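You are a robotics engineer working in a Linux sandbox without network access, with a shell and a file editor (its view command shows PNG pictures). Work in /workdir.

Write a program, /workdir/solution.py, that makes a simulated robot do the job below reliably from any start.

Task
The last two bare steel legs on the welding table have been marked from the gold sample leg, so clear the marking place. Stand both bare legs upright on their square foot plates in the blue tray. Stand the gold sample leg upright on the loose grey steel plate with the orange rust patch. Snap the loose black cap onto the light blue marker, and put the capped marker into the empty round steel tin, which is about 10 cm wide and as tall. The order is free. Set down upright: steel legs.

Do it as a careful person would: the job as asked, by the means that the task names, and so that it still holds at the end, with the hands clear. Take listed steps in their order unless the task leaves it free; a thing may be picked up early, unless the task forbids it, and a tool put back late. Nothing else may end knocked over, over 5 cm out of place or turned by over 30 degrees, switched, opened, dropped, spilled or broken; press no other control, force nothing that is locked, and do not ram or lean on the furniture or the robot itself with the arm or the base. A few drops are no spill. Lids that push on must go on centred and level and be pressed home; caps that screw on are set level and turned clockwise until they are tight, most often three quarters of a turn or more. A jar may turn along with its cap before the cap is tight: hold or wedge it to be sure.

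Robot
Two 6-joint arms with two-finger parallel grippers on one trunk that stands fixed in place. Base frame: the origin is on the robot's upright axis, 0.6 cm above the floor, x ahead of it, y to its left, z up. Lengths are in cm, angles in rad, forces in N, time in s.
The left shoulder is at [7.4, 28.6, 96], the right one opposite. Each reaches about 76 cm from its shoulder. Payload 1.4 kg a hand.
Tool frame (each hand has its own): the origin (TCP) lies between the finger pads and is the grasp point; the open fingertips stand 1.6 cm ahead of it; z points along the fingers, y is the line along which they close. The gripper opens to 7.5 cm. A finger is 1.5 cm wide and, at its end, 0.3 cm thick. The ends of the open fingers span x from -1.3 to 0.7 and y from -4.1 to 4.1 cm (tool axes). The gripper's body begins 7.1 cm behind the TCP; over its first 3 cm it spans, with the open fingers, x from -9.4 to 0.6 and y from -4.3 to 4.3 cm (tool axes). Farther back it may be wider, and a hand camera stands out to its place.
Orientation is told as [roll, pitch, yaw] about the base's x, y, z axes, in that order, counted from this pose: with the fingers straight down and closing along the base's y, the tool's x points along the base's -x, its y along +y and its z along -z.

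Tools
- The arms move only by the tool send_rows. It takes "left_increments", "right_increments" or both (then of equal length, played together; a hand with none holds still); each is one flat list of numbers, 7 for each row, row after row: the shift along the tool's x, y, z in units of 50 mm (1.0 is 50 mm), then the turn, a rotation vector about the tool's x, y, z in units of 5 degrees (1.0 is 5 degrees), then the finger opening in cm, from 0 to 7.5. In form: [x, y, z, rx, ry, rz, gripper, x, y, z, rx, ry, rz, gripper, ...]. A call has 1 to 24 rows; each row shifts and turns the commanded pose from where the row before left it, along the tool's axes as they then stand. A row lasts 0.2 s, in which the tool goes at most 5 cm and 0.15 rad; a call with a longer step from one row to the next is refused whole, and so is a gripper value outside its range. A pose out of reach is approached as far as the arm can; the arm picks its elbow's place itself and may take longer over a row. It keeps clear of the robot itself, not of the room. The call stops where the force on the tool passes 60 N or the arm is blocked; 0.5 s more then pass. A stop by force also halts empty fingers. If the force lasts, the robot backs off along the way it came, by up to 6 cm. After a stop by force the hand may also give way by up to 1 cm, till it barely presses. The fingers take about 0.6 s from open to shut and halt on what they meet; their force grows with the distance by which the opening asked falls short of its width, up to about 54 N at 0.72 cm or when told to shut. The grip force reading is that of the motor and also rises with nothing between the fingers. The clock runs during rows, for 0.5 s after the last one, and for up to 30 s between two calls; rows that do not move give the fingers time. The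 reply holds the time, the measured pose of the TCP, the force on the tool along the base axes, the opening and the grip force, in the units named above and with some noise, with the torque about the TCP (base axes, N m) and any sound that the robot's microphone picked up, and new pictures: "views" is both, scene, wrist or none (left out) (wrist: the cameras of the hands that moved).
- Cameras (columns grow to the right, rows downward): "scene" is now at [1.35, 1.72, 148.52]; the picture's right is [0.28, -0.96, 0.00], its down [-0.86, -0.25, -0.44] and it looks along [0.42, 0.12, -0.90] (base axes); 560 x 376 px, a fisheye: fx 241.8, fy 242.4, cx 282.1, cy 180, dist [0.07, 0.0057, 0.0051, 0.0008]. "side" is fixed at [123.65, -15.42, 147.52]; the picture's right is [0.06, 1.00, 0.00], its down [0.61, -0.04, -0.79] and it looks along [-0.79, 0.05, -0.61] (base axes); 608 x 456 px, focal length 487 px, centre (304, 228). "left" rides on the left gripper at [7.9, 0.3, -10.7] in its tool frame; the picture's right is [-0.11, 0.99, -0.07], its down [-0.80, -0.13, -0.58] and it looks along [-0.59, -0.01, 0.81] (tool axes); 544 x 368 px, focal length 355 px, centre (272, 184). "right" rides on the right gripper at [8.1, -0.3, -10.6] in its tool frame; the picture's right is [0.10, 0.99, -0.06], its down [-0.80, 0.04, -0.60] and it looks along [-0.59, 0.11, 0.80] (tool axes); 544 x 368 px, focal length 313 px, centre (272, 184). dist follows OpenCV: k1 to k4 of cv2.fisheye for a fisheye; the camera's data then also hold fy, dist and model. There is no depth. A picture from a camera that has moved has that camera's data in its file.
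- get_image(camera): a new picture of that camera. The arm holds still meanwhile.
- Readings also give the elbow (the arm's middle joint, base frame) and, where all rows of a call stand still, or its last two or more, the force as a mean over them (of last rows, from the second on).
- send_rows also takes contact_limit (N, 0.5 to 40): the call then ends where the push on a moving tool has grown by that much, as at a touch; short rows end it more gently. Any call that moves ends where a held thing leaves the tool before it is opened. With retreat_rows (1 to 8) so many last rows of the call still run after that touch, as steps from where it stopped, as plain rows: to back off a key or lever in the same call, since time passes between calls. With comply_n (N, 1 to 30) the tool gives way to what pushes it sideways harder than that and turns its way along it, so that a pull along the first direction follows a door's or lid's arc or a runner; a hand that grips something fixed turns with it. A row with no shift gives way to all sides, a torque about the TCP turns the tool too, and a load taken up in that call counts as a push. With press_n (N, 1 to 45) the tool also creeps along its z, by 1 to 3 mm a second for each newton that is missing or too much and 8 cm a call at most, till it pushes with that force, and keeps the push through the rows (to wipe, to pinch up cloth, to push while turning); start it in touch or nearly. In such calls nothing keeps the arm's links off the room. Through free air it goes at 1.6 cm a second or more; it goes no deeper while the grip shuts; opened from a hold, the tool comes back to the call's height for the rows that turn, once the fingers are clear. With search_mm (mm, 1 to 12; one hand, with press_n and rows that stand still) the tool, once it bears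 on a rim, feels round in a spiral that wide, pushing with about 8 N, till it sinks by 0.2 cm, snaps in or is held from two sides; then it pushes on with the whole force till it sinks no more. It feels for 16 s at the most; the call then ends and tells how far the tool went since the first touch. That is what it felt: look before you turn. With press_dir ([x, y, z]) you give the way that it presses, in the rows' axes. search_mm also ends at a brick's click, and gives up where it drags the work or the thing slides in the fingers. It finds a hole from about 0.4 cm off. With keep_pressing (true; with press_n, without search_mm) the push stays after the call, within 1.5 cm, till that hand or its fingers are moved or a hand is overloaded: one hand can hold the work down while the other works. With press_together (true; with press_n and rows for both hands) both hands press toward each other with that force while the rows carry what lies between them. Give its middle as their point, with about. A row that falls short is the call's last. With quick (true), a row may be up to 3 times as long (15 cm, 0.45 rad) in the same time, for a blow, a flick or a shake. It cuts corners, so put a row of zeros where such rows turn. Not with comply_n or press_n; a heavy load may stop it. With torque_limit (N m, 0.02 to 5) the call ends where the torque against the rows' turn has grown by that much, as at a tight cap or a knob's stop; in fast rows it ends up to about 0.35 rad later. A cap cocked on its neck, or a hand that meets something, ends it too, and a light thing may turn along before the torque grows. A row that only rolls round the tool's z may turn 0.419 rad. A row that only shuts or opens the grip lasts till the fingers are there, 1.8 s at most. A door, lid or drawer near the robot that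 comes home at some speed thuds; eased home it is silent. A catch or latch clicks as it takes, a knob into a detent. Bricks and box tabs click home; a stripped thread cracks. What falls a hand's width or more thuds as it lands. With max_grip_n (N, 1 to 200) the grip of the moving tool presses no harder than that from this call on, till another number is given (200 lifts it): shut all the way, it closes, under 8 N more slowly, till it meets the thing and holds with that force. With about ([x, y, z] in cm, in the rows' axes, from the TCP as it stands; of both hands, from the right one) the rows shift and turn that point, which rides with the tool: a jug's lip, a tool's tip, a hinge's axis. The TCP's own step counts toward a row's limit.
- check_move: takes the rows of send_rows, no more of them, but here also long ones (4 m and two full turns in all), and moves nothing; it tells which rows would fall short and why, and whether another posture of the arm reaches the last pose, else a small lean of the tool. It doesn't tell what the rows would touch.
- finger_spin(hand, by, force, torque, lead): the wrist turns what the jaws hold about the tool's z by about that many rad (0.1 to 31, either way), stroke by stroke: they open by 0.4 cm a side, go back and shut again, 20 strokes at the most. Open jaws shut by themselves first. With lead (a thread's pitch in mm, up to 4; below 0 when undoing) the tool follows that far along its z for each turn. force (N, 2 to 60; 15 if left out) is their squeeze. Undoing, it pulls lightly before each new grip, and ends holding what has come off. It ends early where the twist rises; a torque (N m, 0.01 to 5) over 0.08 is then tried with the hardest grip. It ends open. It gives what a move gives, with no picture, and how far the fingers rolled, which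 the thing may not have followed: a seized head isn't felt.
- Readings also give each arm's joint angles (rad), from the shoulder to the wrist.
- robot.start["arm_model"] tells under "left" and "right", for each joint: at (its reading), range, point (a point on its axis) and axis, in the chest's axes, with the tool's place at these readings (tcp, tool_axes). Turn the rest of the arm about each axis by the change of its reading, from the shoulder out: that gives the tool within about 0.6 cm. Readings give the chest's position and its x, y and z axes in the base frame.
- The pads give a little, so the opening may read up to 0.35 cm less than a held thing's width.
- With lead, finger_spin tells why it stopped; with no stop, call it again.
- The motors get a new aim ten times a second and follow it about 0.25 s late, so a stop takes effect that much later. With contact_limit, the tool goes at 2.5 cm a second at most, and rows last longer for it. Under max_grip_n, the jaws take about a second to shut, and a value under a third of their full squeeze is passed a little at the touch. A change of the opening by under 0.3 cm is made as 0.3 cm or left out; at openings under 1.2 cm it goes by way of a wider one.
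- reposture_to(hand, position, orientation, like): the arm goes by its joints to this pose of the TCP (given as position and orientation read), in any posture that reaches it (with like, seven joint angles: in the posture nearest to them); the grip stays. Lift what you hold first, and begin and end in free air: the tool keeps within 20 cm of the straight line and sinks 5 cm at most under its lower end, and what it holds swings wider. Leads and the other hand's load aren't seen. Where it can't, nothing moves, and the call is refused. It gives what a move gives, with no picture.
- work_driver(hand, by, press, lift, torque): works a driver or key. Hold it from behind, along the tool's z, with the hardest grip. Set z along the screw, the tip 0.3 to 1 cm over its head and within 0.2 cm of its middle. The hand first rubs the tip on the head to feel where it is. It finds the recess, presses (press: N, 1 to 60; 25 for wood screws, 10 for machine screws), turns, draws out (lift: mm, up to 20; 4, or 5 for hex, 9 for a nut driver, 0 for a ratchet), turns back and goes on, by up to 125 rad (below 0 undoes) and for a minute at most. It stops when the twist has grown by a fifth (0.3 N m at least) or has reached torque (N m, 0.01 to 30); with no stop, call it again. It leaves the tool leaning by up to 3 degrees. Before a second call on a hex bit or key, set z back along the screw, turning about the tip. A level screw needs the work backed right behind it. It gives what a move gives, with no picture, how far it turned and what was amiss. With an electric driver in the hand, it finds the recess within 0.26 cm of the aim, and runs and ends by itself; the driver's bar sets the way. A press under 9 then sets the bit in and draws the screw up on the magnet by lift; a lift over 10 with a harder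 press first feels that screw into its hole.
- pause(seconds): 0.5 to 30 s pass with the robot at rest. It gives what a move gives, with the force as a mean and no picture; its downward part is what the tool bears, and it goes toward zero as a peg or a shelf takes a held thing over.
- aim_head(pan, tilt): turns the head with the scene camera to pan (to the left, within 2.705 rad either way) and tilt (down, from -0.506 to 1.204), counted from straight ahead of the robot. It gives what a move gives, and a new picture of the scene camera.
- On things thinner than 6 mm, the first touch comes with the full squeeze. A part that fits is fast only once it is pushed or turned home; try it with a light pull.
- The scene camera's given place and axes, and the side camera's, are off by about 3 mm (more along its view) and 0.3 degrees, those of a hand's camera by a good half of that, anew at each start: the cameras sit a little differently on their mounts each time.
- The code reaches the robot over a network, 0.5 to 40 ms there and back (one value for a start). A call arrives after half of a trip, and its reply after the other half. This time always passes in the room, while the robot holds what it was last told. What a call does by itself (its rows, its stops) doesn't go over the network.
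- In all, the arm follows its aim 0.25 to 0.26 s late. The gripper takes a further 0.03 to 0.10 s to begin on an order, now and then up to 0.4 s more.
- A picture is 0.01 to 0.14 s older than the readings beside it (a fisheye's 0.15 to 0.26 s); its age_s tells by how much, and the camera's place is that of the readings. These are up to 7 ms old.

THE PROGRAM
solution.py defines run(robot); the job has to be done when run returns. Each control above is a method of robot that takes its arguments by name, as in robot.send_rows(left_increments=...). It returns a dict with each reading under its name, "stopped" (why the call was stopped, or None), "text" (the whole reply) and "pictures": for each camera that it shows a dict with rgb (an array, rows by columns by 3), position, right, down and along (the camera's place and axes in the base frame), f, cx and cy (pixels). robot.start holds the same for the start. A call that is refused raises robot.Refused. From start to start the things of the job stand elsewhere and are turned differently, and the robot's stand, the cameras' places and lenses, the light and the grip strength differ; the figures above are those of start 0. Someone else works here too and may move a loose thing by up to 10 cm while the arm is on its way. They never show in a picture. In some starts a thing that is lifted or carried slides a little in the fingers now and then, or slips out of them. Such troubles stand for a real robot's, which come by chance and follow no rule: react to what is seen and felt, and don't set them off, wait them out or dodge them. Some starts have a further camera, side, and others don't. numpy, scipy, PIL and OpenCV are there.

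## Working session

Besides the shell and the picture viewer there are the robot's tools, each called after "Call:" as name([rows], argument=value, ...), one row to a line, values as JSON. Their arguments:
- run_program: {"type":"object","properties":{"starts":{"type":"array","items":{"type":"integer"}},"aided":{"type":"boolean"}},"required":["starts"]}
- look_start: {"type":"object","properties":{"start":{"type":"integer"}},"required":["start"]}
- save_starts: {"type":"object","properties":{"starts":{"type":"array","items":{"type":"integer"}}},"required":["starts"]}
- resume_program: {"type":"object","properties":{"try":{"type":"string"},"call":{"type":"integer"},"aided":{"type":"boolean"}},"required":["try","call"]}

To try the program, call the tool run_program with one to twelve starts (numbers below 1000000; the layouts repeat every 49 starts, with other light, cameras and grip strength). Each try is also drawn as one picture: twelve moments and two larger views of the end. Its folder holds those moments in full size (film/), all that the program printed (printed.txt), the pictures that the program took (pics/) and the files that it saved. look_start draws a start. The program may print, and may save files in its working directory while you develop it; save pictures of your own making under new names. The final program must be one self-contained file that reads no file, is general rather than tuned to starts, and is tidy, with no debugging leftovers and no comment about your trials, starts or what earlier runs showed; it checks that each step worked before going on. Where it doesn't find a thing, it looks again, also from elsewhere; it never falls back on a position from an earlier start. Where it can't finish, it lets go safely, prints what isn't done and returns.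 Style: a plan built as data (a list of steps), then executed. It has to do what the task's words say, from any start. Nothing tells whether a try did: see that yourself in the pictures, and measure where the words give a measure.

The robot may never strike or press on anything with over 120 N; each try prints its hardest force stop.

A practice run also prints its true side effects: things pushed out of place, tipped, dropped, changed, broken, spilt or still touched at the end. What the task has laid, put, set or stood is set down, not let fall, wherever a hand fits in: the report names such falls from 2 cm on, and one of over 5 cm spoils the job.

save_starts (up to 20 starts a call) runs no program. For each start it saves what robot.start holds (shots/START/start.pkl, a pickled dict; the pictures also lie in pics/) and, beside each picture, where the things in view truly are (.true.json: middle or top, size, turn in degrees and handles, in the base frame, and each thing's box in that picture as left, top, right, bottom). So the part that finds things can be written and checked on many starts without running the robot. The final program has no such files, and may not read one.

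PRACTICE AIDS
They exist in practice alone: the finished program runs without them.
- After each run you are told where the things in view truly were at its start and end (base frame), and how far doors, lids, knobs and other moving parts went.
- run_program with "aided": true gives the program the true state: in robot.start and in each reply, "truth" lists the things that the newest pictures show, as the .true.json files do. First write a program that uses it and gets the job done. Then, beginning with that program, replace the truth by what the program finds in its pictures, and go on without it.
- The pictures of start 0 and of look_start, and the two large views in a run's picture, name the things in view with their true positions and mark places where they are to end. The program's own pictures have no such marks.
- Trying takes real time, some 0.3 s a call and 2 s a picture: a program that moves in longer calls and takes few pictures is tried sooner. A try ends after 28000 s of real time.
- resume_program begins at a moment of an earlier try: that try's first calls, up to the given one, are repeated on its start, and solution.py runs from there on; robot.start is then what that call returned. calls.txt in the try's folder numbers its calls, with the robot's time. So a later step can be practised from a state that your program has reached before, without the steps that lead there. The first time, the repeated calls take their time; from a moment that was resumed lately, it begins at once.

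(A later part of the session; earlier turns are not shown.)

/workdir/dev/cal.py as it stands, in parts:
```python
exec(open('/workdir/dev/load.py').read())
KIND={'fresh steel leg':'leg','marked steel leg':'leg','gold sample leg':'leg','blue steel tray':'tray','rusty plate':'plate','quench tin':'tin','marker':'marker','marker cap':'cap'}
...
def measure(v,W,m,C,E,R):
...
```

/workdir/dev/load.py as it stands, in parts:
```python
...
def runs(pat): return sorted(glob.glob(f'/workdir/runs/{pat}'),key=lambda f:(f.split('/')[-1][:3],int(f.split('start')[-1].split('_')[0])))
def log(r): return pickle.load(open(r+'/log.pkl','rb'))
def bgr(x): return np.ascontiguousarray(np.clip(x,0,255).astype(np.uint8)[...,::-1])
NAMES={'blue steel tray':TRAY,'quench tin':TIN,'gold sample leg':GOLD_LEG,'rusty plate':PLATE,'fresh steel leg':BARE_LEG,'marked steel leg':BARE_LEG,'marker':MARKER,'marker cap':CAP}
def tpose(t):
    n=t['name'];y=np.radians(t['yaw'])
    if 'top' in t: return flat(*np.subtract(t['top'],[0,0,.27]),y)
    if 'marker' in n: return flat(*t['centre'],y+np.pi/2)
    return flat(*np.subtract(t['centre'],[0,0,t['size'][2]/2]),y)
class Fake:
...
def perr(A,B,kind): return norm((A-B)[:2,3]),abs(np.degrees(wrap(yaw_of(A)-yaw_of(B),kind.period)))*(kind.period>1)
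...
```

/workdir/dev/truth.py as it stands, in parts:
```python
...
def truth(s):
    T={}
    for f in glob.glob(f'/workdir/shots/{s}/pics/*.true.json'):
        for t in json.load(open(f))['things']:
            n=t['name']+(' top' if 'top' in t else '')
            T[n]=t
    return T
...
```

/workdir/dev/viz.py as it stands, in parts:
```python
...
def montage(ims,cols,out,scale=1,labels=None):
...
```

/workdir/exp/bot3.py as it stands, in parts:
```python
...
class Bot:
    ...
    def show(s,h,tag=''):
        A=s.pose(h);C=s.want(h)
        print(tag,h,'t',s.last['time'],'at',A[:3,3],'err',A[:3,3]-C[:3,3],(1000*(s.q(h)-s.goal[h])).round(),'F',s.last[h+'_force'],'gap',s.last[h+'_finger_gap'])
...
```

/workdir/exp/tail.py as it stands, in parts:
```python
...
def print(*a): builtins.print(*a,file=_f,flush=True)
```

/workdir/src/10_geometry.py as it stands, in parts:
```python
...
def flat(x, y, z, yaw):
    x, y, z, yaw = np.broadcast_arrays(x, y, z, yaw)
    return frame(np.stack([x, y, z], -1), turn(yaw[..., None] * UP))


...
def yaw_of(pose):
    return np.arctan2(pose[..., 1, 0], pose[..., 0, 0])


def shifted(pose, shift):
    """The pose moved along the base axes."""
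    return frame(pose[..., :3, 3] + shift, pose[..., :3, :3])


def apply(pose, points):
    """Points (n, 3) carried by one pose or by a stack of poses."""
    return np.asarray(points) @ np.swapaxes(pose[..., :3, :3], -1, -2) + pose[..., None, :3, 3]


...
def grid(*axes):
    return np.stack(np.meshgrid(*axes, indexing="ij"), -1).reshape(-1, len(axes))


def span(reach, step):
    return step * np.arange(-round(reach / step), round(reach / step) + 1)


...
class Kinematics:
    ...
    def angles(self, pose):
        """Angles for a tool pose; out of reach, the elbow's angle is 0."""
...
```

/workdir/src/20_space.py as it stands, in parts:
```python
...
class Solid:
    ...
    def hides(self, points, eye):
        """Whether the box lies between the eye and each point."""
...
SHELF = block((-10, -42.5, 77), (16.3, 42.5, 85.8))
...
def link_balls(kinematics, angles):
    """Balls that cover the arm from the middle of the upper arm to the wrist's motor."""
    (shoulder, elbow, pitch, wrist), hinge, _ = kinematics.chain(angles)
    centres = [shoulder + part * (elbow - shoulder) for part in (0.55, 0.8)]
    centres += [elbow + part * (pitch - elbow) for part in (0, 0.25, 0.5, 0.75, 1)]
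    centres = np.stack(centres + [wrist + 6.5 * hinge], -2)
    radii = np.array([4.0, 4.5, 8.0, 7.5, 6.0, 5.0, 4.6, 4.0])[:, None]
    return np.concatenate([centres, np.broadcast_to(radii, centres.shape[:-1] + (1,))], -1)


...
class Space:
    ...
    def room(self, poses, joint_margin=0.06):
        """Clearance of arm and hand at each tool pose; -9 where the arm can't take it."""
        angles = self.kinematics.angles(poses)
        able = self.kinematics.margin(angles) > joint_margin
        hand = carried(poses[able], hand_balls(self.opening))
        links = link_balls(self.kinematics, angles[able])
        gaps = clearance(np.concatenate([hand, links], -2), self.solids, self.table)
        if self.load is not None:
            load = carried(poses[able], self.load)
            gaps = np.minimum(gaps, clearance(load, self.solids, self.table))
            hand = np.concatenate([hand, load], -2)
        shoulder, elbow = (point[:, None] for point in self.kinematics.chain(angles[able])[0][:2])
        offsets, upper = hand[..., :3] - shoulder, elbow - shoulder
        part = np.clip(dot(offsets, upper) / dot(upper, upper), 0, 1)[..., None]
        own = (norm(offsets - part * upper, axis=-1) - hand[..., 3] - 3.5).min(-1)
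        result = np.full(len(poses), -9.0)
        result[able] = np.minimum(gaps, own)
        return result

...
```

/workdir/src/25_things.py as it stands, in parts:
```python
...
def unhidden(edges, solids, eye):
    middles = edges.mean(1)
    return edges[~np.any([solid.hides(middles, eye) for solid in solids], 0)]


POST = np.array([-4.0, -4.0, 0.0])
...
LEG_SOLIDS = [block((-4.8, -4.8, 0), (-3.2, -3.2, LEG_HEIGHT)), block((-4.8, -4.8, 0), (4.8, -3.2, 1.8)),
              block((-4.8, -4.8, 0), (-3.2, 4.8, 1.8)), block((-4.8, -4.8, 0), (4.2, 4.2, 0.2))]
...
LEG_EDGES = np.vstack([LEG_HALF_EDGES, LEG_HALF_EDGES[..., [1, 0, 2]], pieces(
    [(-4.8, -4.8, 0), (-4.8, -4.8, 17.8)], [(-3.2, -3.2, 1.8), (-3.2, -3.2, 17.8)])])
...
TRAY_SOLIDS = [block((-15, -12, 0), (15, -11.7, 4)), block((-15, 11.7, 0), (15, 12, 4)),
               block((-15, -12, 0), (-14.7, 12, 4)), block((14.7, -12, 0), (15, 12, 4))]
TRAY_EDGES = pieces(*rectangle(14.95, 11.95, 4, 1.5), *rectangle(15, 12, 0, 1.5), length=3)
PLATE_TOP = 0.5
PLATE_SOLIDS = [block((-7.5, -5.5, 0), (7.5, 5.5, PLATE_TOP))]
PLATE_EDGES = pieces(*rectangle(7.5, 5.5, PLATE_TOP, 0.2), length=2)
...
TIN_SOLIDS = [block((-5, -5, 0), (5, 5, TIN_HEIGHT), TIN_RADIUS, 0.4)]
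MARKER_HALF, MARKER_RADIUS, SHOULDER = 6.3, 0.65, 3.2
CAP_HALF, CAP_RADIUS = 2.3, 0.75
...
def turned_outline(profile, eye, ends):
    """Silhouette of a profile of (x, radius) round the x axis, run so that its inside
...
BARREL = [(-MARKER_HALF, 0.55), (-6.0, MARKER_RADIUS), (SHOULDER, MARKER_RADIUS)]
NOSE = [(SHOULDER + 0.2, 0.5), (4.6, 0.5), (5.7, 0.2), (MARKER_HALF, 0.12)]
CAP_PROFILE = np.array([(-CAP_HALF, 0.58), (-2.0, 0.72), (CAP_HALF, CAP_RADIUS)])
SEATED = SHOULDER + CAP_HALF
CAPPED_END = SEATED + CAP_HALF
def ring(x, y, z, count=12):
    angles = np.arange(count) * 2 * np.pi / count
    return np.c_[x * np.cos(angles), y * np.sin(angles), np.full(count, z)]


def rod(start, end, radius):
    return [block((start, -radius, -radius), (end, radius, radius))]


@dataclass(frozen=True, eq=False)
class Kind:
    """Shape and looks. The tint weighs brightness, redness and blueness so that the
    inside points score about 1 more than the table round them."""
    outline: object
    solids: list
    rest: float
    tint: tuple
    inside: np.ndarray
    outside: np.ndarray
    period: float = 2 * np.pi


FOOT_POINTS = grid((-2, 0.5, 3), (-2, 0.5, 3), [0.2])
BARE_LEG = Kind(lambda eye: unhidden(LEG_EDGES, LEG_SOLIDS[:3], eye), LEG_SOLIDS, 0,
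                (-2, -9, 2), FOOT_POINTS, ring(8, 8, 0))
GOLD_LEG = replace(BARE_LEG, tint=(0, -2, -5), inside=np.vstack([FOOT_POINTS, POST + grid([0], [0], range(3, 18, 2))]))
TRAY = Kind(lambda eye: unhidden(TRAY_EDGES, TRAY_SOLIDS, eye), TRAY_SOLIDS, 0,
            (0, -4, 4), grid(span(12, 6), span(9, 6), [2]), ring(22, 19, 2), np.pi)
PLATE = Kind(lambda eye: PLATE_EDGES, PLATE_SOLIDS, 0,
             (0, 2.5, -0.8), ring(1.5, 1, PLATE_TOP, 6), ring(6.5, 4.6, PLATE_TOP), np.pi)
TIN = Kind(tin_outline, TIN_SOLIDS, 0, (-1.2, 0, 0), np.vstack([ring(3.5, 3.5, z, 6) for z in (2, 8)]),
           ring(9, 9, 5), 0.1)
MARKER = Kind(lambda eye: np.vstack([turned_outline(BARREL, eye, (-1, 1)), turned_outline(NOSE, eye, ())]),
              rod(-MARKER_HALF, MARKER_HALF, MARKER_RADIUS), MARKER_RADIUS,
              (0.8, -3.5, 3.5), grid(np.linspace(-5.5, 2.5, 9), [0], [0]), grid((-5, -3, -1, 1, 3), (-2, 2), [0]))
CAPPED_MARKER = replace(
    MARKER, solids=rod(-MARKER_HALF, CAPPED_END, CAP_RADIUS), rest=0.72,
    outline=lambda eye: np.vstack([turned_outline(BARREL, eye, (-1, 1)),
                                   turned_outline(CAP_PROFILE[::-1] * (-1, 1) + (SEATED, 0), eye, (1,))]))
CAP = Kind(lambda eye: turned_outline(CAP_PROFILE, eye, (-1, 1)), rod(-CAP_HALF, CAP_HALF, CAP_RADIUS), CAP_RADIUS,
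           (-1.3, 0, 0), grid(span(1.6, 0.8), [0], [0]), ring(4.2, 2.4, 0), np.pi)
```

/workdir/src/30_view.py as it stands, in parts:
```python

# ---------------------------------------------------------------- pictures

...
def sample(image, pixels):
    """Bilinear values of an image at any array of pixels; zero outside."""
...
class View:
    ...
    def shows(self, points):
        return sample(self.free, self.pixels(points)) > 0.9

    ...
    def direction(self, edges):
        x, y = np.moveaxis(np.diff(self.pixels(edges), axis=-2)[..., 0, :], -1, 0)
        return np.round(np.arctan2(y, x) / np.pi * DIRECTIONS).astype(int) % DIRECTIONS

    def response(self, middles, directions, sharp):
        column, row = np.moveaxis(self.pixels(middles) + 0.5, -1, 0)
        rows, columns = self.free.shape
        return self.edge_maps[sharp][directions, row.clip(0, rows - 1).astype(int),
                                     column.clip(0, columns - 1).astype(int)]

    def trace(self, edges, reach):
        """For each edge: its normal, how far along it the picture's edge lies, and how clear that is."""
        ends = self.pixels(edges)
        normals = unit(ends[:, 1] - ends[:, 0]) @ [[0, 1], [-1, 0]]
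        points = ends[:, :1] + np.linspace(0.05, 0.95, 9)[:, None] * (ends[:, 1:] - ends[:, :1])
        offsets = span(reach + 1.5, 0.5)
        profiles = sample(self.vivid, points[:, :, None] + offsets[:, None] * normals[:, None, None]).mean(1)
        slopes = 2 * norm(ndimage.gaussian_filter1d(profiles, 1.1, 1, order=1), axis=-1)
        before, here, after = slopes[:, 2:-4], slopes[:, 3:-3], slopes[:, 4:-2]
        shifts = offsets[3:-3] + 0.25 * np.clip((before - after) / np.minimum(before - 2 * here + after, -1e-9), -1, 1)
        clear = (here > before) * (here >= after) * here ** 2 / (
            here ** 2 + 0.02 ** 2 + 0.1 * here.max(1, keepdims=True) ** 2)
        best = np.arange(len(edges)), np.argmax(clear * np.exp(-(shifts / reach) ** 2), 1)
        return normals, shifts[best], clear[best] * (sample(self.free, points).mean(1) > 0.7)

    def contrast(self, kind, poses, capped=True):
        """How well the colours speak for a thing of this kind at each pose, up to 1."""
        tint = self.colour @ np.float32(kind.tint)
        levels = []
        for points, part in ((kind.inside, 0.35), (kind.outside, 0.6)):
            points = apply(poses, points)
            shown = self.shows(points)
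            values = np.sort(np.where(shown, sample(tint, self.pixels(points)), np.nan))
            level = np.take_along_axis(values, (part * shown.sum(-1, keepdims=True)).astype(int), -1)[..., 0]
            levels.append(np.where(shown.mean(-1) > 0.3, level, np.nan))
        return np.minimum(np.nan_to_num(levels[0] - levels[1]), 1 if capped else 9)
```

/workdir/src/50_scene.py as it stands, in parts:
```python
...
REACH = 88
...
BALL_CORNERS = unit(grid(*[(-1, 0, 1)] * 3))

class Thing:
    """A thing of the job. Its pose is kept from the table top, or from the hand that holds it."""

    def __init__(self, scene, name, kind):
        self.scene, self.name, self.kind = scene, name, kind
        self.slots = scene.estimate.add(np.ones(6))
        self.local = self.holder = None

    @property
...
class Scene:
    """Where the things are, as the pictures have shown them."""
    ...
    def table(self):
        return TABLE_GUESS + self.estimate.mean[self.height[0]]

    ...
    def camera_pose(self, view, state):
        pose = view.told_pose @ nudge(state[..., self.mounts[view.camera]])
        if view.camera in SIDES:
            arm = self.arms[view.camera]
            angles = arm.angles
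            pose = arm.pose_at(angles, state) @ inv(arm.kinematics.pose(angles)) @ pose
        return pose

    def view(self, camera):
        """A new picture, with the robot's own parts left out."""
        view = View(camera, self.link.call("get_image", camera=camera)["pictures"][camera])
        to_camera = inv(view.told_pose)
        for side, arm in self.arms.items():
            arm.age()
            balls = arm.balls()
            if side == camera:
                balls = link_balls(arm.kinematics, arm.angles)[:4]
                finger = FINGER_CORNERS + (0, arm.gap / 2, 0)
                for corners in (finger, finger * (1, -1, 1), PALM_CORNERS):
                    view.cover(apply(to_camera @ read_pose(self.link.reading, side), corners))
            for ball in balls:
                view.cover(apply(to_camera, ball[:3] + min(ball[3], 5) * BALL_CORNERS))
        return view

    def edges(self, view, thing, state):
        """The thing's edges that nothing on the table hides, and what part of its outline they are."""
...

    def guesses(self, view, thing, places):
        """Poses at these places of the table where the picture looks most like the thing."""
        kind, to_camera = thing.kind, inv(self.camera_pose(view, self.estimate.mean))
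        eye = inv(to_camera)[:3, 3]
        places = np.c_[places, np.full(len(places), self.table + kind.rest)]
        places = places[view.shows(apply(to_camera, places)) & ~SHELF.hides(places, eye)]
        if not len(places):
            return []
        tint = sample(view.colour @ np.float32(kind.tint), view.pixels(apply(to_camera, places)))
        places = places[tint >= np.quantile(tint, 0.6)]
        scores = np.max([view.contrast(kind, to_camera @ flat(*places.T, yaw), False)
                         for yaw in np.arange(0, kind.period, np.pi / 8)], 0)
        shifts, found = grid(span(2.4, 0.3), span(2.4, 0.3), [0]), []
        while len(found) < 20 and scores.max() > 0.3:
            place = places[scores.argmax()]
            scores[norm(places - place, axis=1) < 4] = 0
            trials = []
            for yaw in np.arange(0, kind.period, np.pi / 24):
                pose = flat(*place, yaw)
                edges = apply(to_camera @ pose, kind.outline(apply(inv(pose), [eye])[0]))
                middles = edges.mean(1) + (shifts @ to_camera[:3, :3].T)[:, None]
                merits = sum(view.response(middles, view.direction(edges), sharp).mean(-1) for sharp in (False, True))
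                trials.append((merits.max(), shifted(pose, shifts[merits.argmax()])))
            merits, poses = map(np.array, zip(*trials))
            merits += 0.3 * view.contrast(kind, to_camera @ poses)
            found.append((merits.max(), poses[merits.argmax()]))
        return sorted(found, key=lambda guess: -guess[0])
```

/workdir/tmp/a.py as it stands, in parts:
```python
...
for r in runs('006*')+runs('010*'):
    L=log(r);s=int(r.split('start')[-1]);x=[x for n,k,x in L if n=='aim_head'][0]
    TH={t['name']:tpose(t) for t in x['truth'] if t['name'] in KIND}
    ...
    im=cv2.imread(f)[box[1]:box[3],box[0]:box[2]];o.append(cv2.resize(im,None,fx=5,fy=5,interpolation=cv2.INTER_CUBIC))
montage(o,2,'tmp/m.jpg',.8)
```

```bash
cd /workdir && python3 - <<'E'
p='src/50_scene.py';s=open(p).read()
a=s.index('    def guesses')
s=s[:a]+'''    def guesses(self, view, kind, places):
        """Poses at these places of the table where the picture looks most like a thing of this kind."""
        camera = self.camera_pose(view, self.estimate.mean)
        to_camera, eye = inv(camera), camera[:3, 3]
        places = np.c_[places, np.full(len(places), self.table + kind.rest)]
        places = places[view.shows(apply(to_camera, places)) & ~SHELF.hides(places, eye)]
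        pixels = view.pixels(apply(to_camera, places))
        tint = view.colour @ np.float32(kind.tint)
        places = places[sample(tint - cv2.blur(tint, (121, 121)), pixels) > kind.gate]
        for_yaws = [view.contrast(kind, to_camera @ flat(*places.T, yaw)) for yaw in np.arange(0, kind.period, 0.3)]
        places = places[np.max(for_yaws, 0) > 0.25]
        tiles, tile_of = np.unique(places // 14, axis=0, return_inverse=True)
        found = []
        for tile in range(len(tiles)):
            pose = view.scan(kind, camera, places[tile_of == tile], np.arange(0, kind.period, 0.22), False)[1]
            merit, pose = view.scan(kind, camera, pose[:3, 3] + grid(span(0.8, 0.2), span(0.8, 0.2), [0]),
                                    yaw_of(pose) + span(0.14, 0.07), True)
            found.append((merit + 0.3 * view.contrast(kind, to_camera @ pose), pose))
        return sorted(found, key=lambda guess: -guess[0])
'''
open(p,'w').write(s)
p='src/30_view.py';s=open(p).read()
s=s.replace(', capped=True','').replace('1 if capped else 9','1').replace('(kind.outside, 0.6)','(kind.outside, kind.alone)')
s=s.replace('''    def trace(''','''    def scan(self, kind, camera, places, yaws, sharp):
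        """Score and pose of the best outline among these neighbouring places and these yaws."""
        to_camera, middle, trials = inv(camera), places.mean(0), []
        shifts = ((places - middle) @ camera[:3, :3])[:, None]
        for pose in flat(*middle, yaws):
            edges = apply(to_camera @ pose, kind.outline((inv(pose) @ camera)[:3, 3]))
            scores = self.response(edges.mean(1) + shifts, self.direction(edges), sharp).mean(-1)
            trials.append((scores.max(), shifted(pose, places[scores.argmax()] - middle)))
        return max(trials, key=lambda trial: trial[0])

    def trace(''')
open(p,'w').write(s)
p='src/25_things.py';s=open(p).read()
s=s.replace('    period: float = 2 * np.pi\n','    period: float = 2 * np.pi\n    alone: float = 0.6\n    gate: float = -0.2\n').replace('ring(4.2, 2.4, 0), np.pi)','ring(4, 2.4, 0, 24), np.pi, 0.97)').replace('grid((-5, -3, -1, 1, 3), (-2, 2), [0]))','ring(7, 2.4, 0) - (1.5, 0, 0), alone=0.85)')
open(p,'w').write(s)
E
cat > dev/t_find.py <<'E'
exec(open('/workdir/dev/load.py').read())
from multiprocessing import Pool
cv2.setNumThreads(1)
def one(a):
    r,j=a
    L=log(r);s=int(r.split('start')[-1]);X=[x for n,k,x in L if n=='aim_head'];x=X[j]
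    TH={t['name']:tpose(t) for y in [dict(truth=truth(s%49).values()),L[0][2],x] for t in y['truth'] if t['name'] in NAMES}
    f=Fake(L[0][2]);sc=Scene(f,NAMES);f.reading.update(x);v=sc.view('scene');t0=time.time()
    P=grid(np.arange(-20,95,.7),np.arange(-118,118,.7));P=P[norm(abs(P-(6,0))-(0,30),axis=1)<REACH]
    o=[];im=bgr(x['pictures']['scene']['rgb'])
    for n,t in sc.things.items():
        if 'marked' not in n: G=sc.guesses(v,t.kind,P)
        ok=[i for i,(m,p) in enumerate(G) if perr(p,TH[n],t.kind)[0]<2.5 and perr(p,TH[n],t.kind)[1]<15]
        bad=[(m,p) for m,p in G if all(perr(p,TH[k],t.kind)[0]>8 for k in TH if k==n or 'leg' in k and 'leg' in n)]
        nm=n.split()[-1 if 'leg' not in n else 0][:6]
        if bad and 'marked' not in n:
            u=tuple(v.pixels((inv(v.told_pose)@bad[0][1])[:3,3]).astype(int));cv2.circle(im,u,10,(0,255,255));cv2.putText(im,nm,(u[0]+10,u[1]),0,.4,(0,255,255))
        o.append('%s %s/%.2f'%(nm,'%d:%.2f'%(ok[0],G[ok[0]][0]) if ok else '------',bad[0][0] if bad else 0))
    return '%3d '%s+' '.join(o)+' %.1f'%(time.time()-t0),im
A=[(r,j) for r in runs('006*')+runs('010*') for j in ((1,2) if int(r.split('start')[-1]) in(109,125,139,141) else (0,))]
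R=Pool(2).map(one,A)
for t,im in R: print(t)
montage([R[i][1] for i in (0,3,9,13,14,22,23,24,25)],3,'tmp/m.jpg')
E
export OPENBLAS_NUM_THREADS=1; python3 dev/t_find.py
```

```text
  0 tray 0:0.70/0.25 tin 1:0.31/0.32 gold 0:0.69/0.26 plate 0:0.63/0.37 fresh 0:0.68/0.49 marked 2:0.59/0.49 marker 0:0.68/0.56 cap 0:0.74/0.60 8.1
  1 tray 0:0.64/0.33 tin 0:0.57/0.35 gold 0:0.64/0.20 plate 0:0.59/0.29 fresh 13:0.34/0.53 marked 1:0.49/0.53 marker 0:0.74/0.52 cap 0:0.69/0.65 8.2
  2 tray 0:0.69/0.15 tin 0:0.55/0.33 gold 0:0.63/0.24 plate ------/0.33 fresh 1:0.59/0.48 marked 0:0.66/0.48 marker 0:0.74/0.54 cap 0:0.73/0.63 7.3
  3 tray 0:0.71/0.23 tin 0:0.59/0.30 gold 0:0.64/0.28 plate 0:0.64/0.28 fresh 1:0.60/0.52 marked 0:0.66/0.52 marker 1:0.72/0.72 cap 2:0.49/0.52 7.4
  4 tray 0:0.71/0.22 tin 0:0.60/0.33 gold 1:0.58/0.24 plate 0:0.65/0.35 fresh 16:0.37/0.51 marked 0:0.61/0.51 marker 0:0.68/0.49 cap 0:0.75/0.62 8.4
  5 tray 0:0.70/0.16 tin 0:0.62/0.30 gold 0:0.67/0.18 plate ------/0.36 fresh 1:0.64/0.47 marked 0:0.69/0.47 marker 0:0.73/0.43 cap 0:0.71/0.54 8.0
  6 tray 0:0.70/0.41 tin 0:0.49/0.25 gold 0:0.63/0.22 plate 0:0.62/0.40 fresh 1:0.61/0.51 marked 0:0.64/0.51 marker 0:0.75/0.47 cap 0:0.73/0.58 7.7
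  7 tray 0:0.66/0.35 tin 0:0.50/0.28 gold 0:0.63/0.22 plate 0:0.63/0.31 fresh 1:0.53/0.47 marked 0:0.64/0.47 marker 0:0.71/0.45 cap 0:0.77/0.52 7.9
  8 tray 0:0.69/0.25 tin 0:0.56/0.28 gold 0:0.66/0.24 plate 0:0.56/0.38 fresh 0:0.64/0.49 marked 1:0.64/0.49 marker 0:0.73/0.58 cap 0:0.77/0.46 7.4
  9 tray 0:0.69/0.14 tin 0:0.44/0.44 gold 0:0.63/0.28 plate 0:0.66/0.39 fresh 0:0.69/0.47 marked 2:0.61/0.47 marker 0:0.69/0.58 cap ------/0.59 7.8
 11 tray 0:0.66/0.30 tin 0:0.53/0.33 gold 0:0.62/0.27 plate ------/0.30 fresh 0:0.60/0.56 marked 15:0.35/0.56 marker 0:0.69/0.45 cap 0:0.73/0.24 6.2
 27 tray 0:0.55/0.14 tin 0:0.61/0.50 gold ------/0.28 plate ------/0.30 fresh ------/0.49 marked 0:0.70/0.49 marker ------/0.44 cap 0:0.81/0.56 6.8
108 tray 0:0.69/0.15 tin 0:0.54/0.34 gold 0:0.67/0.28 plate 0:0.59/0.32 fresh 1:0.62/0.49 marked 0:0.63/0.49 marker 0:0.75/0.52 cap 0:0.76/0.65 8.2
109 tray 0:0.67/0.48 tin 0:0.59/0.34 gold 0:0.54/0.26 plate ------/0.29 fresh 3:0.50/0.55 marked 17:0.35/0.55 marker 0:0.70/0.40 cap 0:0.80/0.57 5.8
109 tray ------/0.32 tin ------/0.37 gold ------/0.24 plate ------/0.26 fresh ------/0.55 marked ------/0.55 marker 1:0.50/0.26 cap 0:0.65/0.61 4.4
110 tray 0:0.67/0.09 tin 0:0.52/0.26 gold 0:0.68/0.26 plate 0:0.60/0.35 fresh 1:0.63/0.49 marked 0:0.66/0.49 marker 0:0.69/0.49 cap 0:0.57/0.51 7.7
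111 tray 0:0.69/0.27 tin 0:0.39/0.33 gold 0:0.61/0.21 plate ------/0.33 fresh 0:0.66/0.52 marked 4:0.59/0.52 marker 0:0.74/0.63 cap 0:0.60/0.44 8.1
112 tray 0:0.67/0.41 tin 2:0.33/0.34 gold 0:0.65/0.26 plate ------/0.27 fresh 0:0.61/0.48 marked 1:0.58/0.48 marker 0:0.74/0.52 cap 0:0.72/0.65 8.0
113 tray 0:0.70/0.48 tin 0:0.58/0.33 gold 0:0.66/0.25 plate 0:0.60/0.27 fresh 0:0.71/0.48 marked 1:0.64/0.48 marker 0:0.74/0.45 cap 0:0.74/0.57 8.4
114 tray 0:0.67/0.29 tin 0:0.46/0.30 gold 0:0.63/0.31 plate 0:0.62/0.45 fresh 31:0.24/0.51 marked 0:0.59/0.51 marker 0:0.68/0.54 cap 6:0.44/0.60 7.9
115 tray 0:0.68/0.20 tin 0:0.62/0.31 gold 0:0.65/0.25 plate 0:0.69/0.37 fresh 6:0.46/0.49 marked 0:0.64/0.49 marker 0:0.74/0.21 cap 0:0.78/0.64 7.2
116 tray 0:0.66/0.35 tin 0:0.37/0.24 gold 0:0.69/0.36 plate 0:0.59/0.27 fresh 0:0.65/0.50 marked 7:0.46/0.50 marker 0:0.73/0.53 cap 0:0.72/0.51 7.6
125 tray ------/0.15 tin 0:0.61/0.49 gold ------/0.17 plate ------/0.36 fresh 4:0.50/0.55 marked 0:0.67/0.55 marker 2:0.12/0.23 cap 0:0.77/0.35 5.5
125 tray ------/0.16 tin ------/0.48 gold 0:0.69/0.36 plate ------/0.48 fresh 2:0.54/0.52 marked 0:0.69/0.52 marker ------/0.33 cap 0:0.73/0.58 4.0
139 tray 0:0.69/0.24 tin 0:0.52/0.31 gold 0:0.66/0.23 plate ------/0.26 fresh 1:0.61/0.49 marked 0:0.67/0.49 marker 0:0.65/0.07 cap 0:0.81/0.52 5.5
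139 tray ------/0.24 tin ------/0.32 gold ------/0.34 plate ------/0.28 fresh ------/0.48 marked ------/0.48 marker 2:0.14/0.24 cap 5:0.44/0.56 4.8
141 tray 0:0.68/0.28 tin 0:0.55/0.34 gold ------/0.22 plate ------/0.31 fresh ------/0.50 marked 0:0.67/0.50 marker 0:0.73/0.36 cap 0:0.66/0.63 6.0
141 tray ------/0.16 tin ------/0.34 gold ------/0.29 plate ------/0.28 fresh ------/0.56 marked ------/0.56 marker ------/0.55 cap 6:0.41/0.68 5.1
```

View /workdir/tmp/m.jpg

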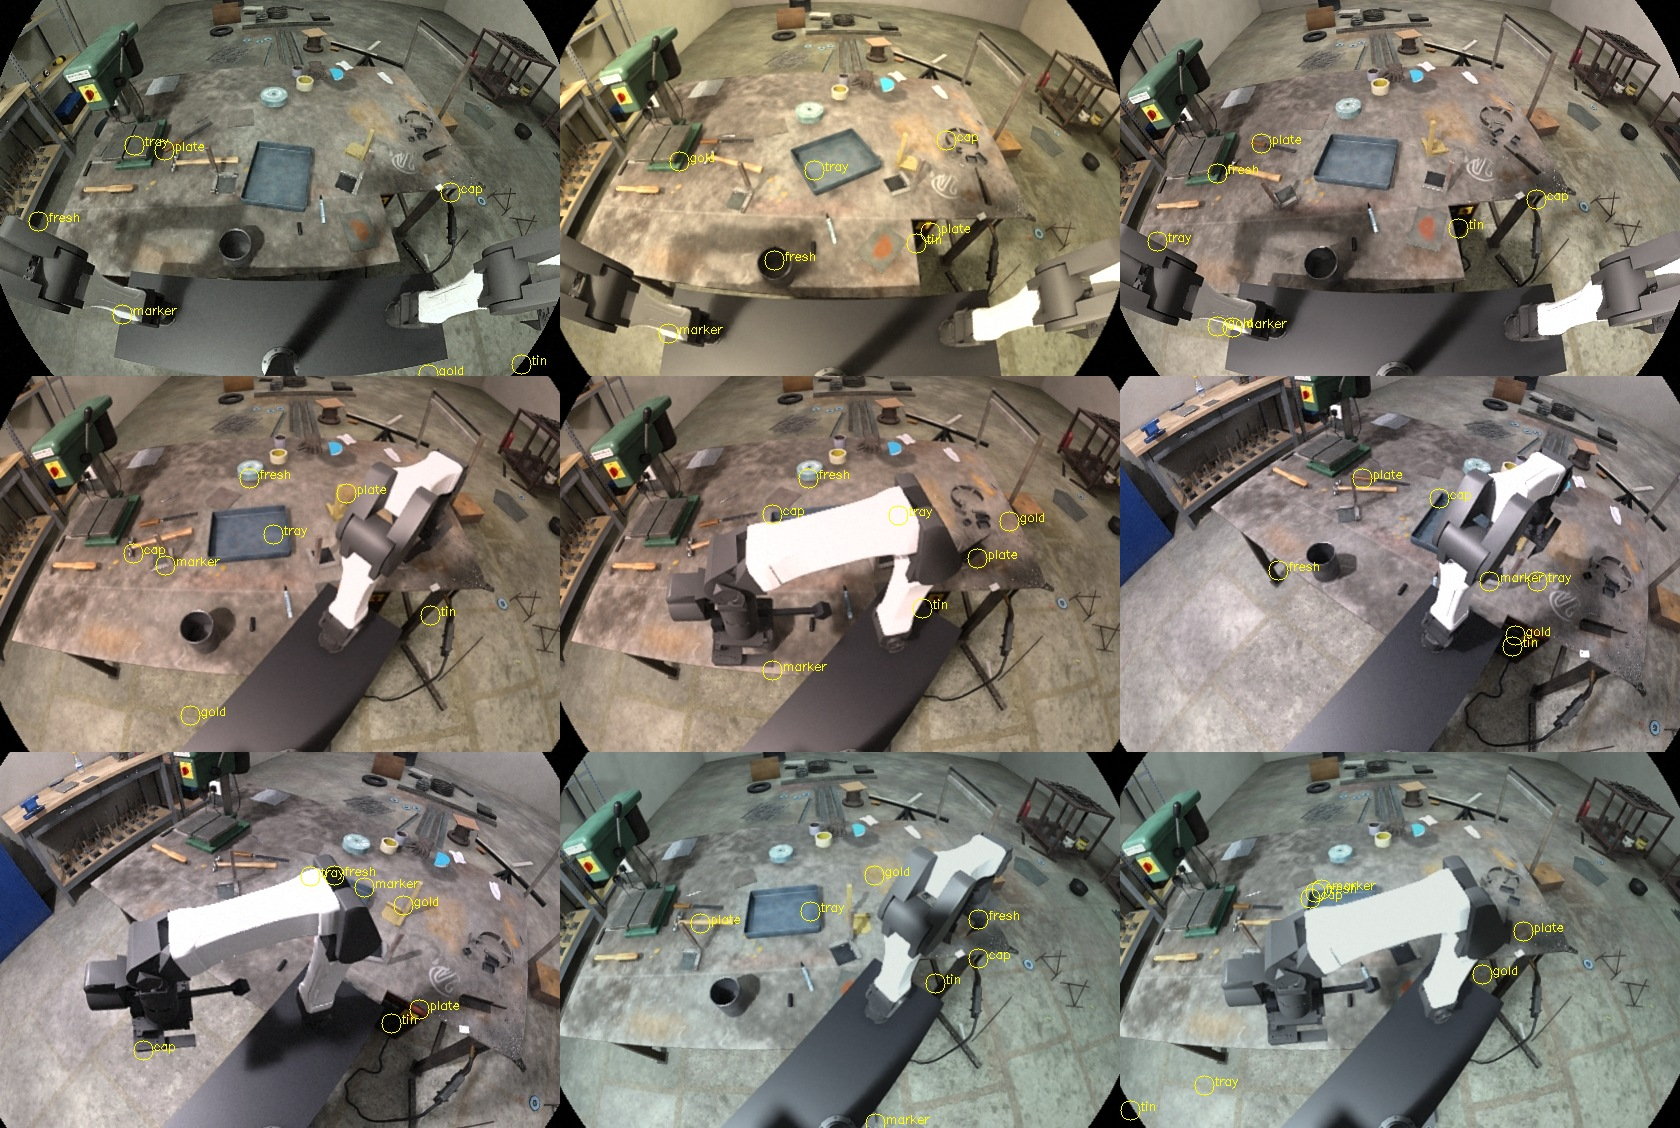

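```bash
cd /workdir && python3 - <<'E'
p='src/25_things.py';s=open(p).read()
a=s.index('@dataclass(frozen=True')
s=s[:a]+'''@dataclass(frozen=True, eq=False)
class Cue:
    """The tint weighs brightness, redness and blueness so that the marked points score
    about 1 more than this part of the plain ones."""
    tint: tuple
    marked: np.ndarray
    plain: np.ndarray
    part: float = 0.6


@dataclass(frozen=True, eq=False)
class Kind:
    """Shape and looks; the plain points of the first cue lie on the table."""
    outline: object
    solids: list
    cues: tuple
    rest: float = 0.0
    period: float = 2 * np.pi


ON_FOOT, ON_POST = grid((-1.5, 0.8, 3), (-1.5, 0.8, 3), [0.2]), POST + grid([0], [0], range(3, 18, 2))
ON_BARREL, ON_PLATE = grid(np.linspace(-5.5, 2.5, 9), [0], [0]), grid((-6.3, -5, 5, 6.3), (-4.4, 4.4), [PLATE_TOP])
BARE_LEG = Kind(lambda eye: unhidden(LEG_EDGES, LEG_SOLIDS[:3], eye), LEG_SOLIDS,
                (Cue((-1.5, -9, 2), ON_FOOT, ring(8, 8, 0)), Cue((0, 7, -3), ON_POST, ON_FOOT)))
GOLD_LEG = replace(BARE_LEG, cues=(Cue((0, -2, -5), ON_FOOT, ring(8, 8, 0)),
                                   Cue((0, -2, -5), ON_POST, ring(4, 4, 11) + POST)))
TRAY = Kind(lambda eye: unhidden(TRAY_EDGES, TRAY_SOLIDS, eye), TRAY_SOLIDS,
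            (Cue((0, -4, 4), grid(span(12, 6), (-9, -3, 3, 9), [2]), ring(22, 19, 2)),), period=np.pi)
PLATE = Kind(lambda eye: PLATE_EDGES, PLATE_SOLIDS,
             (Cue((0, -15, 0), ON_PLATE, ring(11, 9, 0)), Cue((0, 3, -0.3), ring(1.5, 1, PLATE_TOP, 6), ON_PLATE)),
             period=np.pi)
TIN = Kind(tin_outline, TIN_SOLIDS,
           (Cue((-1.1, 0, 0), np.vstack([ring(3.8, 3.8, z, 8) for z in (1, 9.5)]), ring(9, 9, 5)),), period=0.1)
MARKER = Kind(lambda eye: np.vstack([turned_outline(BARREL, eye, (-1, 1)), turned_outline(NOSE, eye, ())]),
              rod(-MARKER_HALF, MARKER_HALF, MARKER_RADIUS),
              (Cue((0.6, -4.5, 4.5), ON_BARREL, ring(7, 2.4, 0) - (1.5, 0, 0), 0.85),
               Cue((-1, 0, 0), grid((3.8, 4.2, 4.6), [0], [0]), ON_BARREL)), MARKER_RADIUS)
CAPPED_MARKER = replace(
    MARKER, solids=rod(-MARKER_HALF, CAPPED_END, CAP_RADIUS), rest=0.72,
    outline=lambda eye: np.vstack([turned_outline(BARREL, eye, (-1, 1)),
                                   turned_outline(CAP_PROFILE[::-1] * (-1, 1) + (SEATED, 0), eye, (1,))]))
CAP = Kind(lambda eye: turned_outline(CAP_PROFILE, eye, (-1, 1)), rod(-CAP_HALF, CAP_HALF, CAP_RADIUS),
           (Cue((-1, 0, 0), grid(span(1.8, 0.6), [0], [0]), ring(4, 2.4, 0)),
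            Cue((-2, 0, 0), grid(span(1.8, 0.6), [0], [0]), ring(3.6, 2, 0, 24), 0.97)), CAP_RADIUS, np.pi)
'''
open(p,'w').write(s)

p='src/30_view.py';s=open(p).read()
a=s.index('    def scan(');b=s.index('    def trace(')
s=s[:a]+s[b:]
a=s.index('    def contrast(')
s=s[:a]+'''    def level(self, points, measure, part):
        """The quantile of a measure of colour over each set of points; NaN where too few show."""
        pixels = self.pixels(points)
        shown = sample(self.free, pixels) > 0.9
        values = np.sort(np.where(shown, measure(sample(self.colour, pixels)), np.nan))
        level = np.take_along_axis(values, (part * shown.sum(-1, keepdims=True)).astype(int), -1)[..., 0]
        return np.where(shown.mean(-1) > 0.3, level, np.nan)

    def likeness(self, kind, poses):
        """How well the colours speak for a thing of this kind at each pose, up to 1."""
        scores = []
        for cue in kind.cues:
            marked, plain = (self.level(apply(poses, points), lambda colour: colour @ cue.tint, part)
                             for points, part in ((cue.marked, 0.35), (cue.plain, cue.part)))
            scores.append(np.nan_to_num(marked - plain, nan=0.3).clip(-0.5, 1))
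        return (np.mean(scores, 0) + np.min(scores, 0)) / 2

    def strangeness(self, colour):
        """How unlike the table a colour is, lit or in shade."""
        brightness, red, blue = np.moveaxis(colour - self.table_colour, -1, 0)
        return norm([(brightness + 0.15) / 0.7, red / 0.09, blue / 0.11], axis=0)

    def scan(self, kind, camera, places, yaws, sharp):
        """For each yaw, the score and pose of the best of these neighbouring places."""
        to_camera, middle, trials = inv(camera), places.mean(0), []
        shifts = (places - middle) @ camera[:3, :3]
        for pose in flat(*middle, yaws):
            edges = apply(to_camera @ pose, kind.outline((inv(pose) @ camera)[:3, 3]))
            poses = shifted(to_camera @ pose, shifts)
            strange = self.level(apply(poses, kind.cues[0].plain), self.strangeness, 0.6)
            scores = (self.response(edges.mean(1) + shifts[:, None], self.direction(edges), sharp).mean(-1)
                      + 0.3 * self.likeness(kind, poses) - 0.2 * (np.nan_to_num(strange, nan=1).clip(0.7, 2) - 0.7))
            trials.append((scores.max(), camera @ poses[scores.argmax()]))
        return trials
'''
open(p,'w').write(s)

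p='src/50_scene.py';s=open(p).read()
a=s.index('    def guesses')
s=s[:a]+'''    def guesses(self, view, kind, places):
        """Scores and poses, best first, where the picture looks most like a thing of this kind."""
        camera = self.camera_pose(view, self.estimate.mean)
        places = np.c_[places, np.full(len(places), self.table + kind.rest)]
        places = places[view.shows(apply(inv(camera), places)) & ~SHELF.hides(places, camera[:3, 3])]
        first = replace(kind, cues=kind.cues[:1])
        likeness = [view.likeness(first, inv(camera) @ flat(*places.T, yaw)) for yaw in np.arange(0, kind.period, 0.5)]
        places = places[np.max(likeness, 0) > 0.3]
        tiles, tile_of = np.unique(places // 12, axis=0, return_inverse=True)
        rough = best_first(trial for tile in range(len(tiles)) for trial in best_first(
            view.scan(kind, camera, places[tile_of == tile], np.arange(0, kind.period, 0.22), False))[:5])
        return best_first(best_first(view.scan(kind, camera, pose[:3, 3] + grid(span(0.8, 0.2), span(0.8, 0.2), [0]),
                                               yaw_of(pose) + span(0.14, 0.07), True))[0] for _, pose in rough[:40])
'''
s=s.replace('''class Thing:''','''def best_first(trials):
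    return sorted(trials, key=lambda trial: -trial[0])


class Thing:''')
s=s.replace('''min(ball[3], 5) * BALL_CORNERS))
''','''min(ball[3], 5) * BALL_CORNERS))
        top = apply(to_camera, grid(range(20, 80, 2), range(-50, 40, 2), [self.table]))
        view.table_colour = np.median(sample(view.colour, view.pixels(top[view.shows(top)])), 0)
''').replace('[:4]\n','[:6]\n')
open(p,'w').write(s)
p='src/20_space.py';s=open(p).read()
s=s.replace('from the middle of the upper arm to','from the shoulder to').replace('for part in (0.55, 0.8)]','for part in (0.1, 0.3, 0.55, 0.8)]').replace('[4.0, 4.5, 8.0','[4.0, 4.0, 4.0, 4.5, 8.0').replace('links = link_balls(self.kinematics, angles[able])','links = link_balls(self.kinematics, angles[able])[:, 2:]')
open(p,'w').write(s)
E
export OPENBLAS_NUM_THREADS=1; python3 dev/t_find.py
```

```text
  0 tray 0:0.70/0.39 tin 8:0.17/0.41 gold 0:0.70/0.27 plate 0:0.56/0.36 fresh 1:0.56/0.53 marked 0:0.58/0.53 marker 0:0.68/0.45 cap 0:0.77/0.66 10.5
  1 tray 0:0.69/0.46 tin 0:0.55/0.37 gold 0:0.57/0.23 plate 0:0.39/0.37 fresh ------/0.48 marked 0:0.54/0.48 marker 0:0.75/0.41 cap 0:0.75/0.65 10.2
  2 tray 0:0.69/0.49 tin 0:0.54/0.27 gold 0:0.62/0.22 plate 0:0.57/0.37 fresh 6:0.51/0.45 marked 0:0.66/0.45 marker 0:0.74/0.32 cap 0:0.76/0.63 8.9
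  3 tray 0:0.70/0.36 tin 0:0.57/0.36 gold 0:0.60/0.24 plate 0:0.59/0.34 fresh 15:0.48/0.46 marked 0:0.63/0.46 marker 0:0.72/0.38 cap 0:0.62/0.58 9.0
  4 tray 0:0.71/0.48 tin 0:0.62/0.39 gold 3:0.58/0.25 plate 0:0.57/0.35 fresh ------/0.51 marked 0:0.61/0.51 marker 0:0.74/0.51 cap 0:0.79/0.70 10.0
  5 tray 0:0.70/0.51 tin 0:0.62/0.38 gold 0:0.67/0.24 plate 0:0.47/0.34 fresh 6:0.62/0.59 marked 0:0.70/0.59 marker 0:0.73/0.33 cap 0:0.75/0.64 9.4
  6 tray 0:0.70/0.47 tin 0:0.52/0.34 gold 0:0.39/0.21 plate 0:0.55/0.32 fresh 4:0.52/0.49 marked 0:0.58/0.49 marker 0:0.75/0.36 cap 0:0.76/0.61 8.8
  7 tray 0:0.66/0.45 tin 0:0.50/0.40 gold 0:0.63/0.25 plate 0:0.60/0.37 fresh 4:0.57/0.45 marked 0:0.64/0.45 marker 0:0.71/0.30 cap 0:0.76/0.55 9.9
  8 tray 0:0.69/0.48 tin 0:0.61/0.20 gold 0:0.66/0.23 plate 0:0.43/0.36 fresh 2:0.62/0.50 marked 0:0.64/0.50 marker 0:0.74/0.37 cap 0:0.78/0.67 8.9
  9 tray 0:0.69/0.47 tin 0:0.47/0.38 gold 1:0.57/0.24 plate 0:0.58/0.40 fresh 0:0.69/0.51 marked 4:0.61/0.51 marker 0:0.70/0.33 cap 6:0.59/0.63 9.7
 11 tray 0:0.66/0.43 tin 0:0.53/0.35 gold 0:0.60/0.23 plate ------/0.24 fresh 13:0.44/0.51 marked 1:0.61/0.51 marker 0:0.69/0.37 cap 0:0.76/0.47 7.3
 27 tray 0:0.54/0.39 tin 0:0.67/0.40 gold ------/0.31 plate ------/0.26 fresh ------/0.51 marked 0:0.70/0.51 marker ------/0.18 cap 0:0.81/0.63 6.4
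108 tray 0:0.69/0.45 tin 0:0.57/0.40 gold 0:0.68/0.26 plate 0:0.44/0.35 fresh 3:0.58/0.51 marked 0:0.63/0.51 marker 0:0.76/0.31 cap 0:0.76/0.64 9.3
109 tray 0:0.68/0.51 tin 0:0.63/0.34 gold 1:0.45/0.26 plate ------/0.27 fresh 16:0.44/0.56 marked 0:0.59/0.56 marker 0:0.70/0.30 cap 0:0.80/0.66 6.9
109 tray ------/0.30 tin 4:0.33/0.36 gold ------/0.22 plate ------/0.29 fresh ------/0.49 marked ------/0.49 marker 6:0.34/0.37 cap 3:0.64/0.66 6.2
110 tray 0:0.69/0.47 tin 0:0.60/0.38 gold 0:0.67/0.21 plate 0:0.55/0.42 fresh 2:0.63/0.51 marked 0:0.66/0.51 marker 0:0.69/0.41 cap 1:0.56/0.57 8.7
111 tray 0:0.69/0.45 tin 1:0.35/0.42 gold 0:0.61/0.24 plate ------/0.36 fresh 0:0.61/0.47 marked 2:0.59/0.47 marker 0:0.74/0.47 cap 0:0.70/0.59 9.6
112 tray 0:0.67/0.49 tin 4:0.33/0.39 gold 0:0.65/0.29 plate 11:0.23/0.33 fresh 3:0.59/0.46 marked 0:0.66/0.46 marker 0:0.74/0.38 cap 0:0.76/0.62 9.9
113 tray 0:0.70/0.47 tin 0:0.54/0.35 gold 2:0.55/0.22 plate 0:0.43/0.33 fresh 0:0.63/0.47 marked 1:0.63/0.47 marker 0:0.75/0.29 cap 0:0.76/0.63 9.9
114 tray 0:0.67/0.45 tin 0:0.49/0.35 gold 0:0.62/0.25 plate 0:0.53/0.37 fresh ------/0.50 marked 0:0.57/0.50 marker 0:0.69/0.42 cap 6:0.57/0.65 9.3
115 tray 0:0.68/0.50 tin 0:0.60/0.30 gold 0:0.64/0.25 plate 0:0.66/0.35 fresh 6:0.54/0.52 marked 0:0.64/0.52 marker 0:0.75/0.29 cap 0:0.77/0.64 8.6
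116 tray 0:0.69/0.50 tin 0:0.32/0.24 gold 0:0.69/0.34 plate 0:0.48/0.37 fresh 0:0.58/0.48 marked ------/0.48 marker 0:0.77/0.37 cap 0:0.77/0.63 8.5
125 tray ------/0.24 tin 0:0.67/0.38 gold ------/0.31 plate ------/0.34 fresh 11:0.50/0.52 marked 0:0.67/0.52 marker 2:0.30/0.18 cap 0:0.77/0.46 5.6
125 tray ------/0.07 tin ------/0.38 gold 0:0.69/0.41 plate ------/0.27 fresh 7:0.49/0.43 marked 0:0.69/0.43 marker ------/0.29 cap 0:0.74/0.55 5.1
139 tray 0:0.70/0.47 tin 0:0.61/0.33 gold 0:0.66/0.41 plate ------/0.31 fresh 5:0.61/0.58 marked 0:0.67/0.58 marker 0:0.70/0.19 cap 0:0.81/0.63 6.8
139 tray ------/0.17 tin ------/0.35 gold ------/0.23 plate ------/0.31 fresh ------/0.49 marked ------/0.49 marker 0:0.38/0.29 cap 0:0.77/0.62 5.6
141 tray 0:0.69/0.40 tin 0:0.60/0.45 gold 4:0.65/0.25 plate ------/0.28 fresh 4:0.60/0.51 marked 0:0.66/0.51 marker 0:0.73/0.24 cap 0:0.78/0.69 7.0
141 tray ------/0.25 tin ------/0.39 gold 0:0.60/0.17 plate ------/0.32 fresh ------/0.54 marked ------/0.54 marker 12:0.25/0.34 cap 10:0.52/0.73 6.3
```

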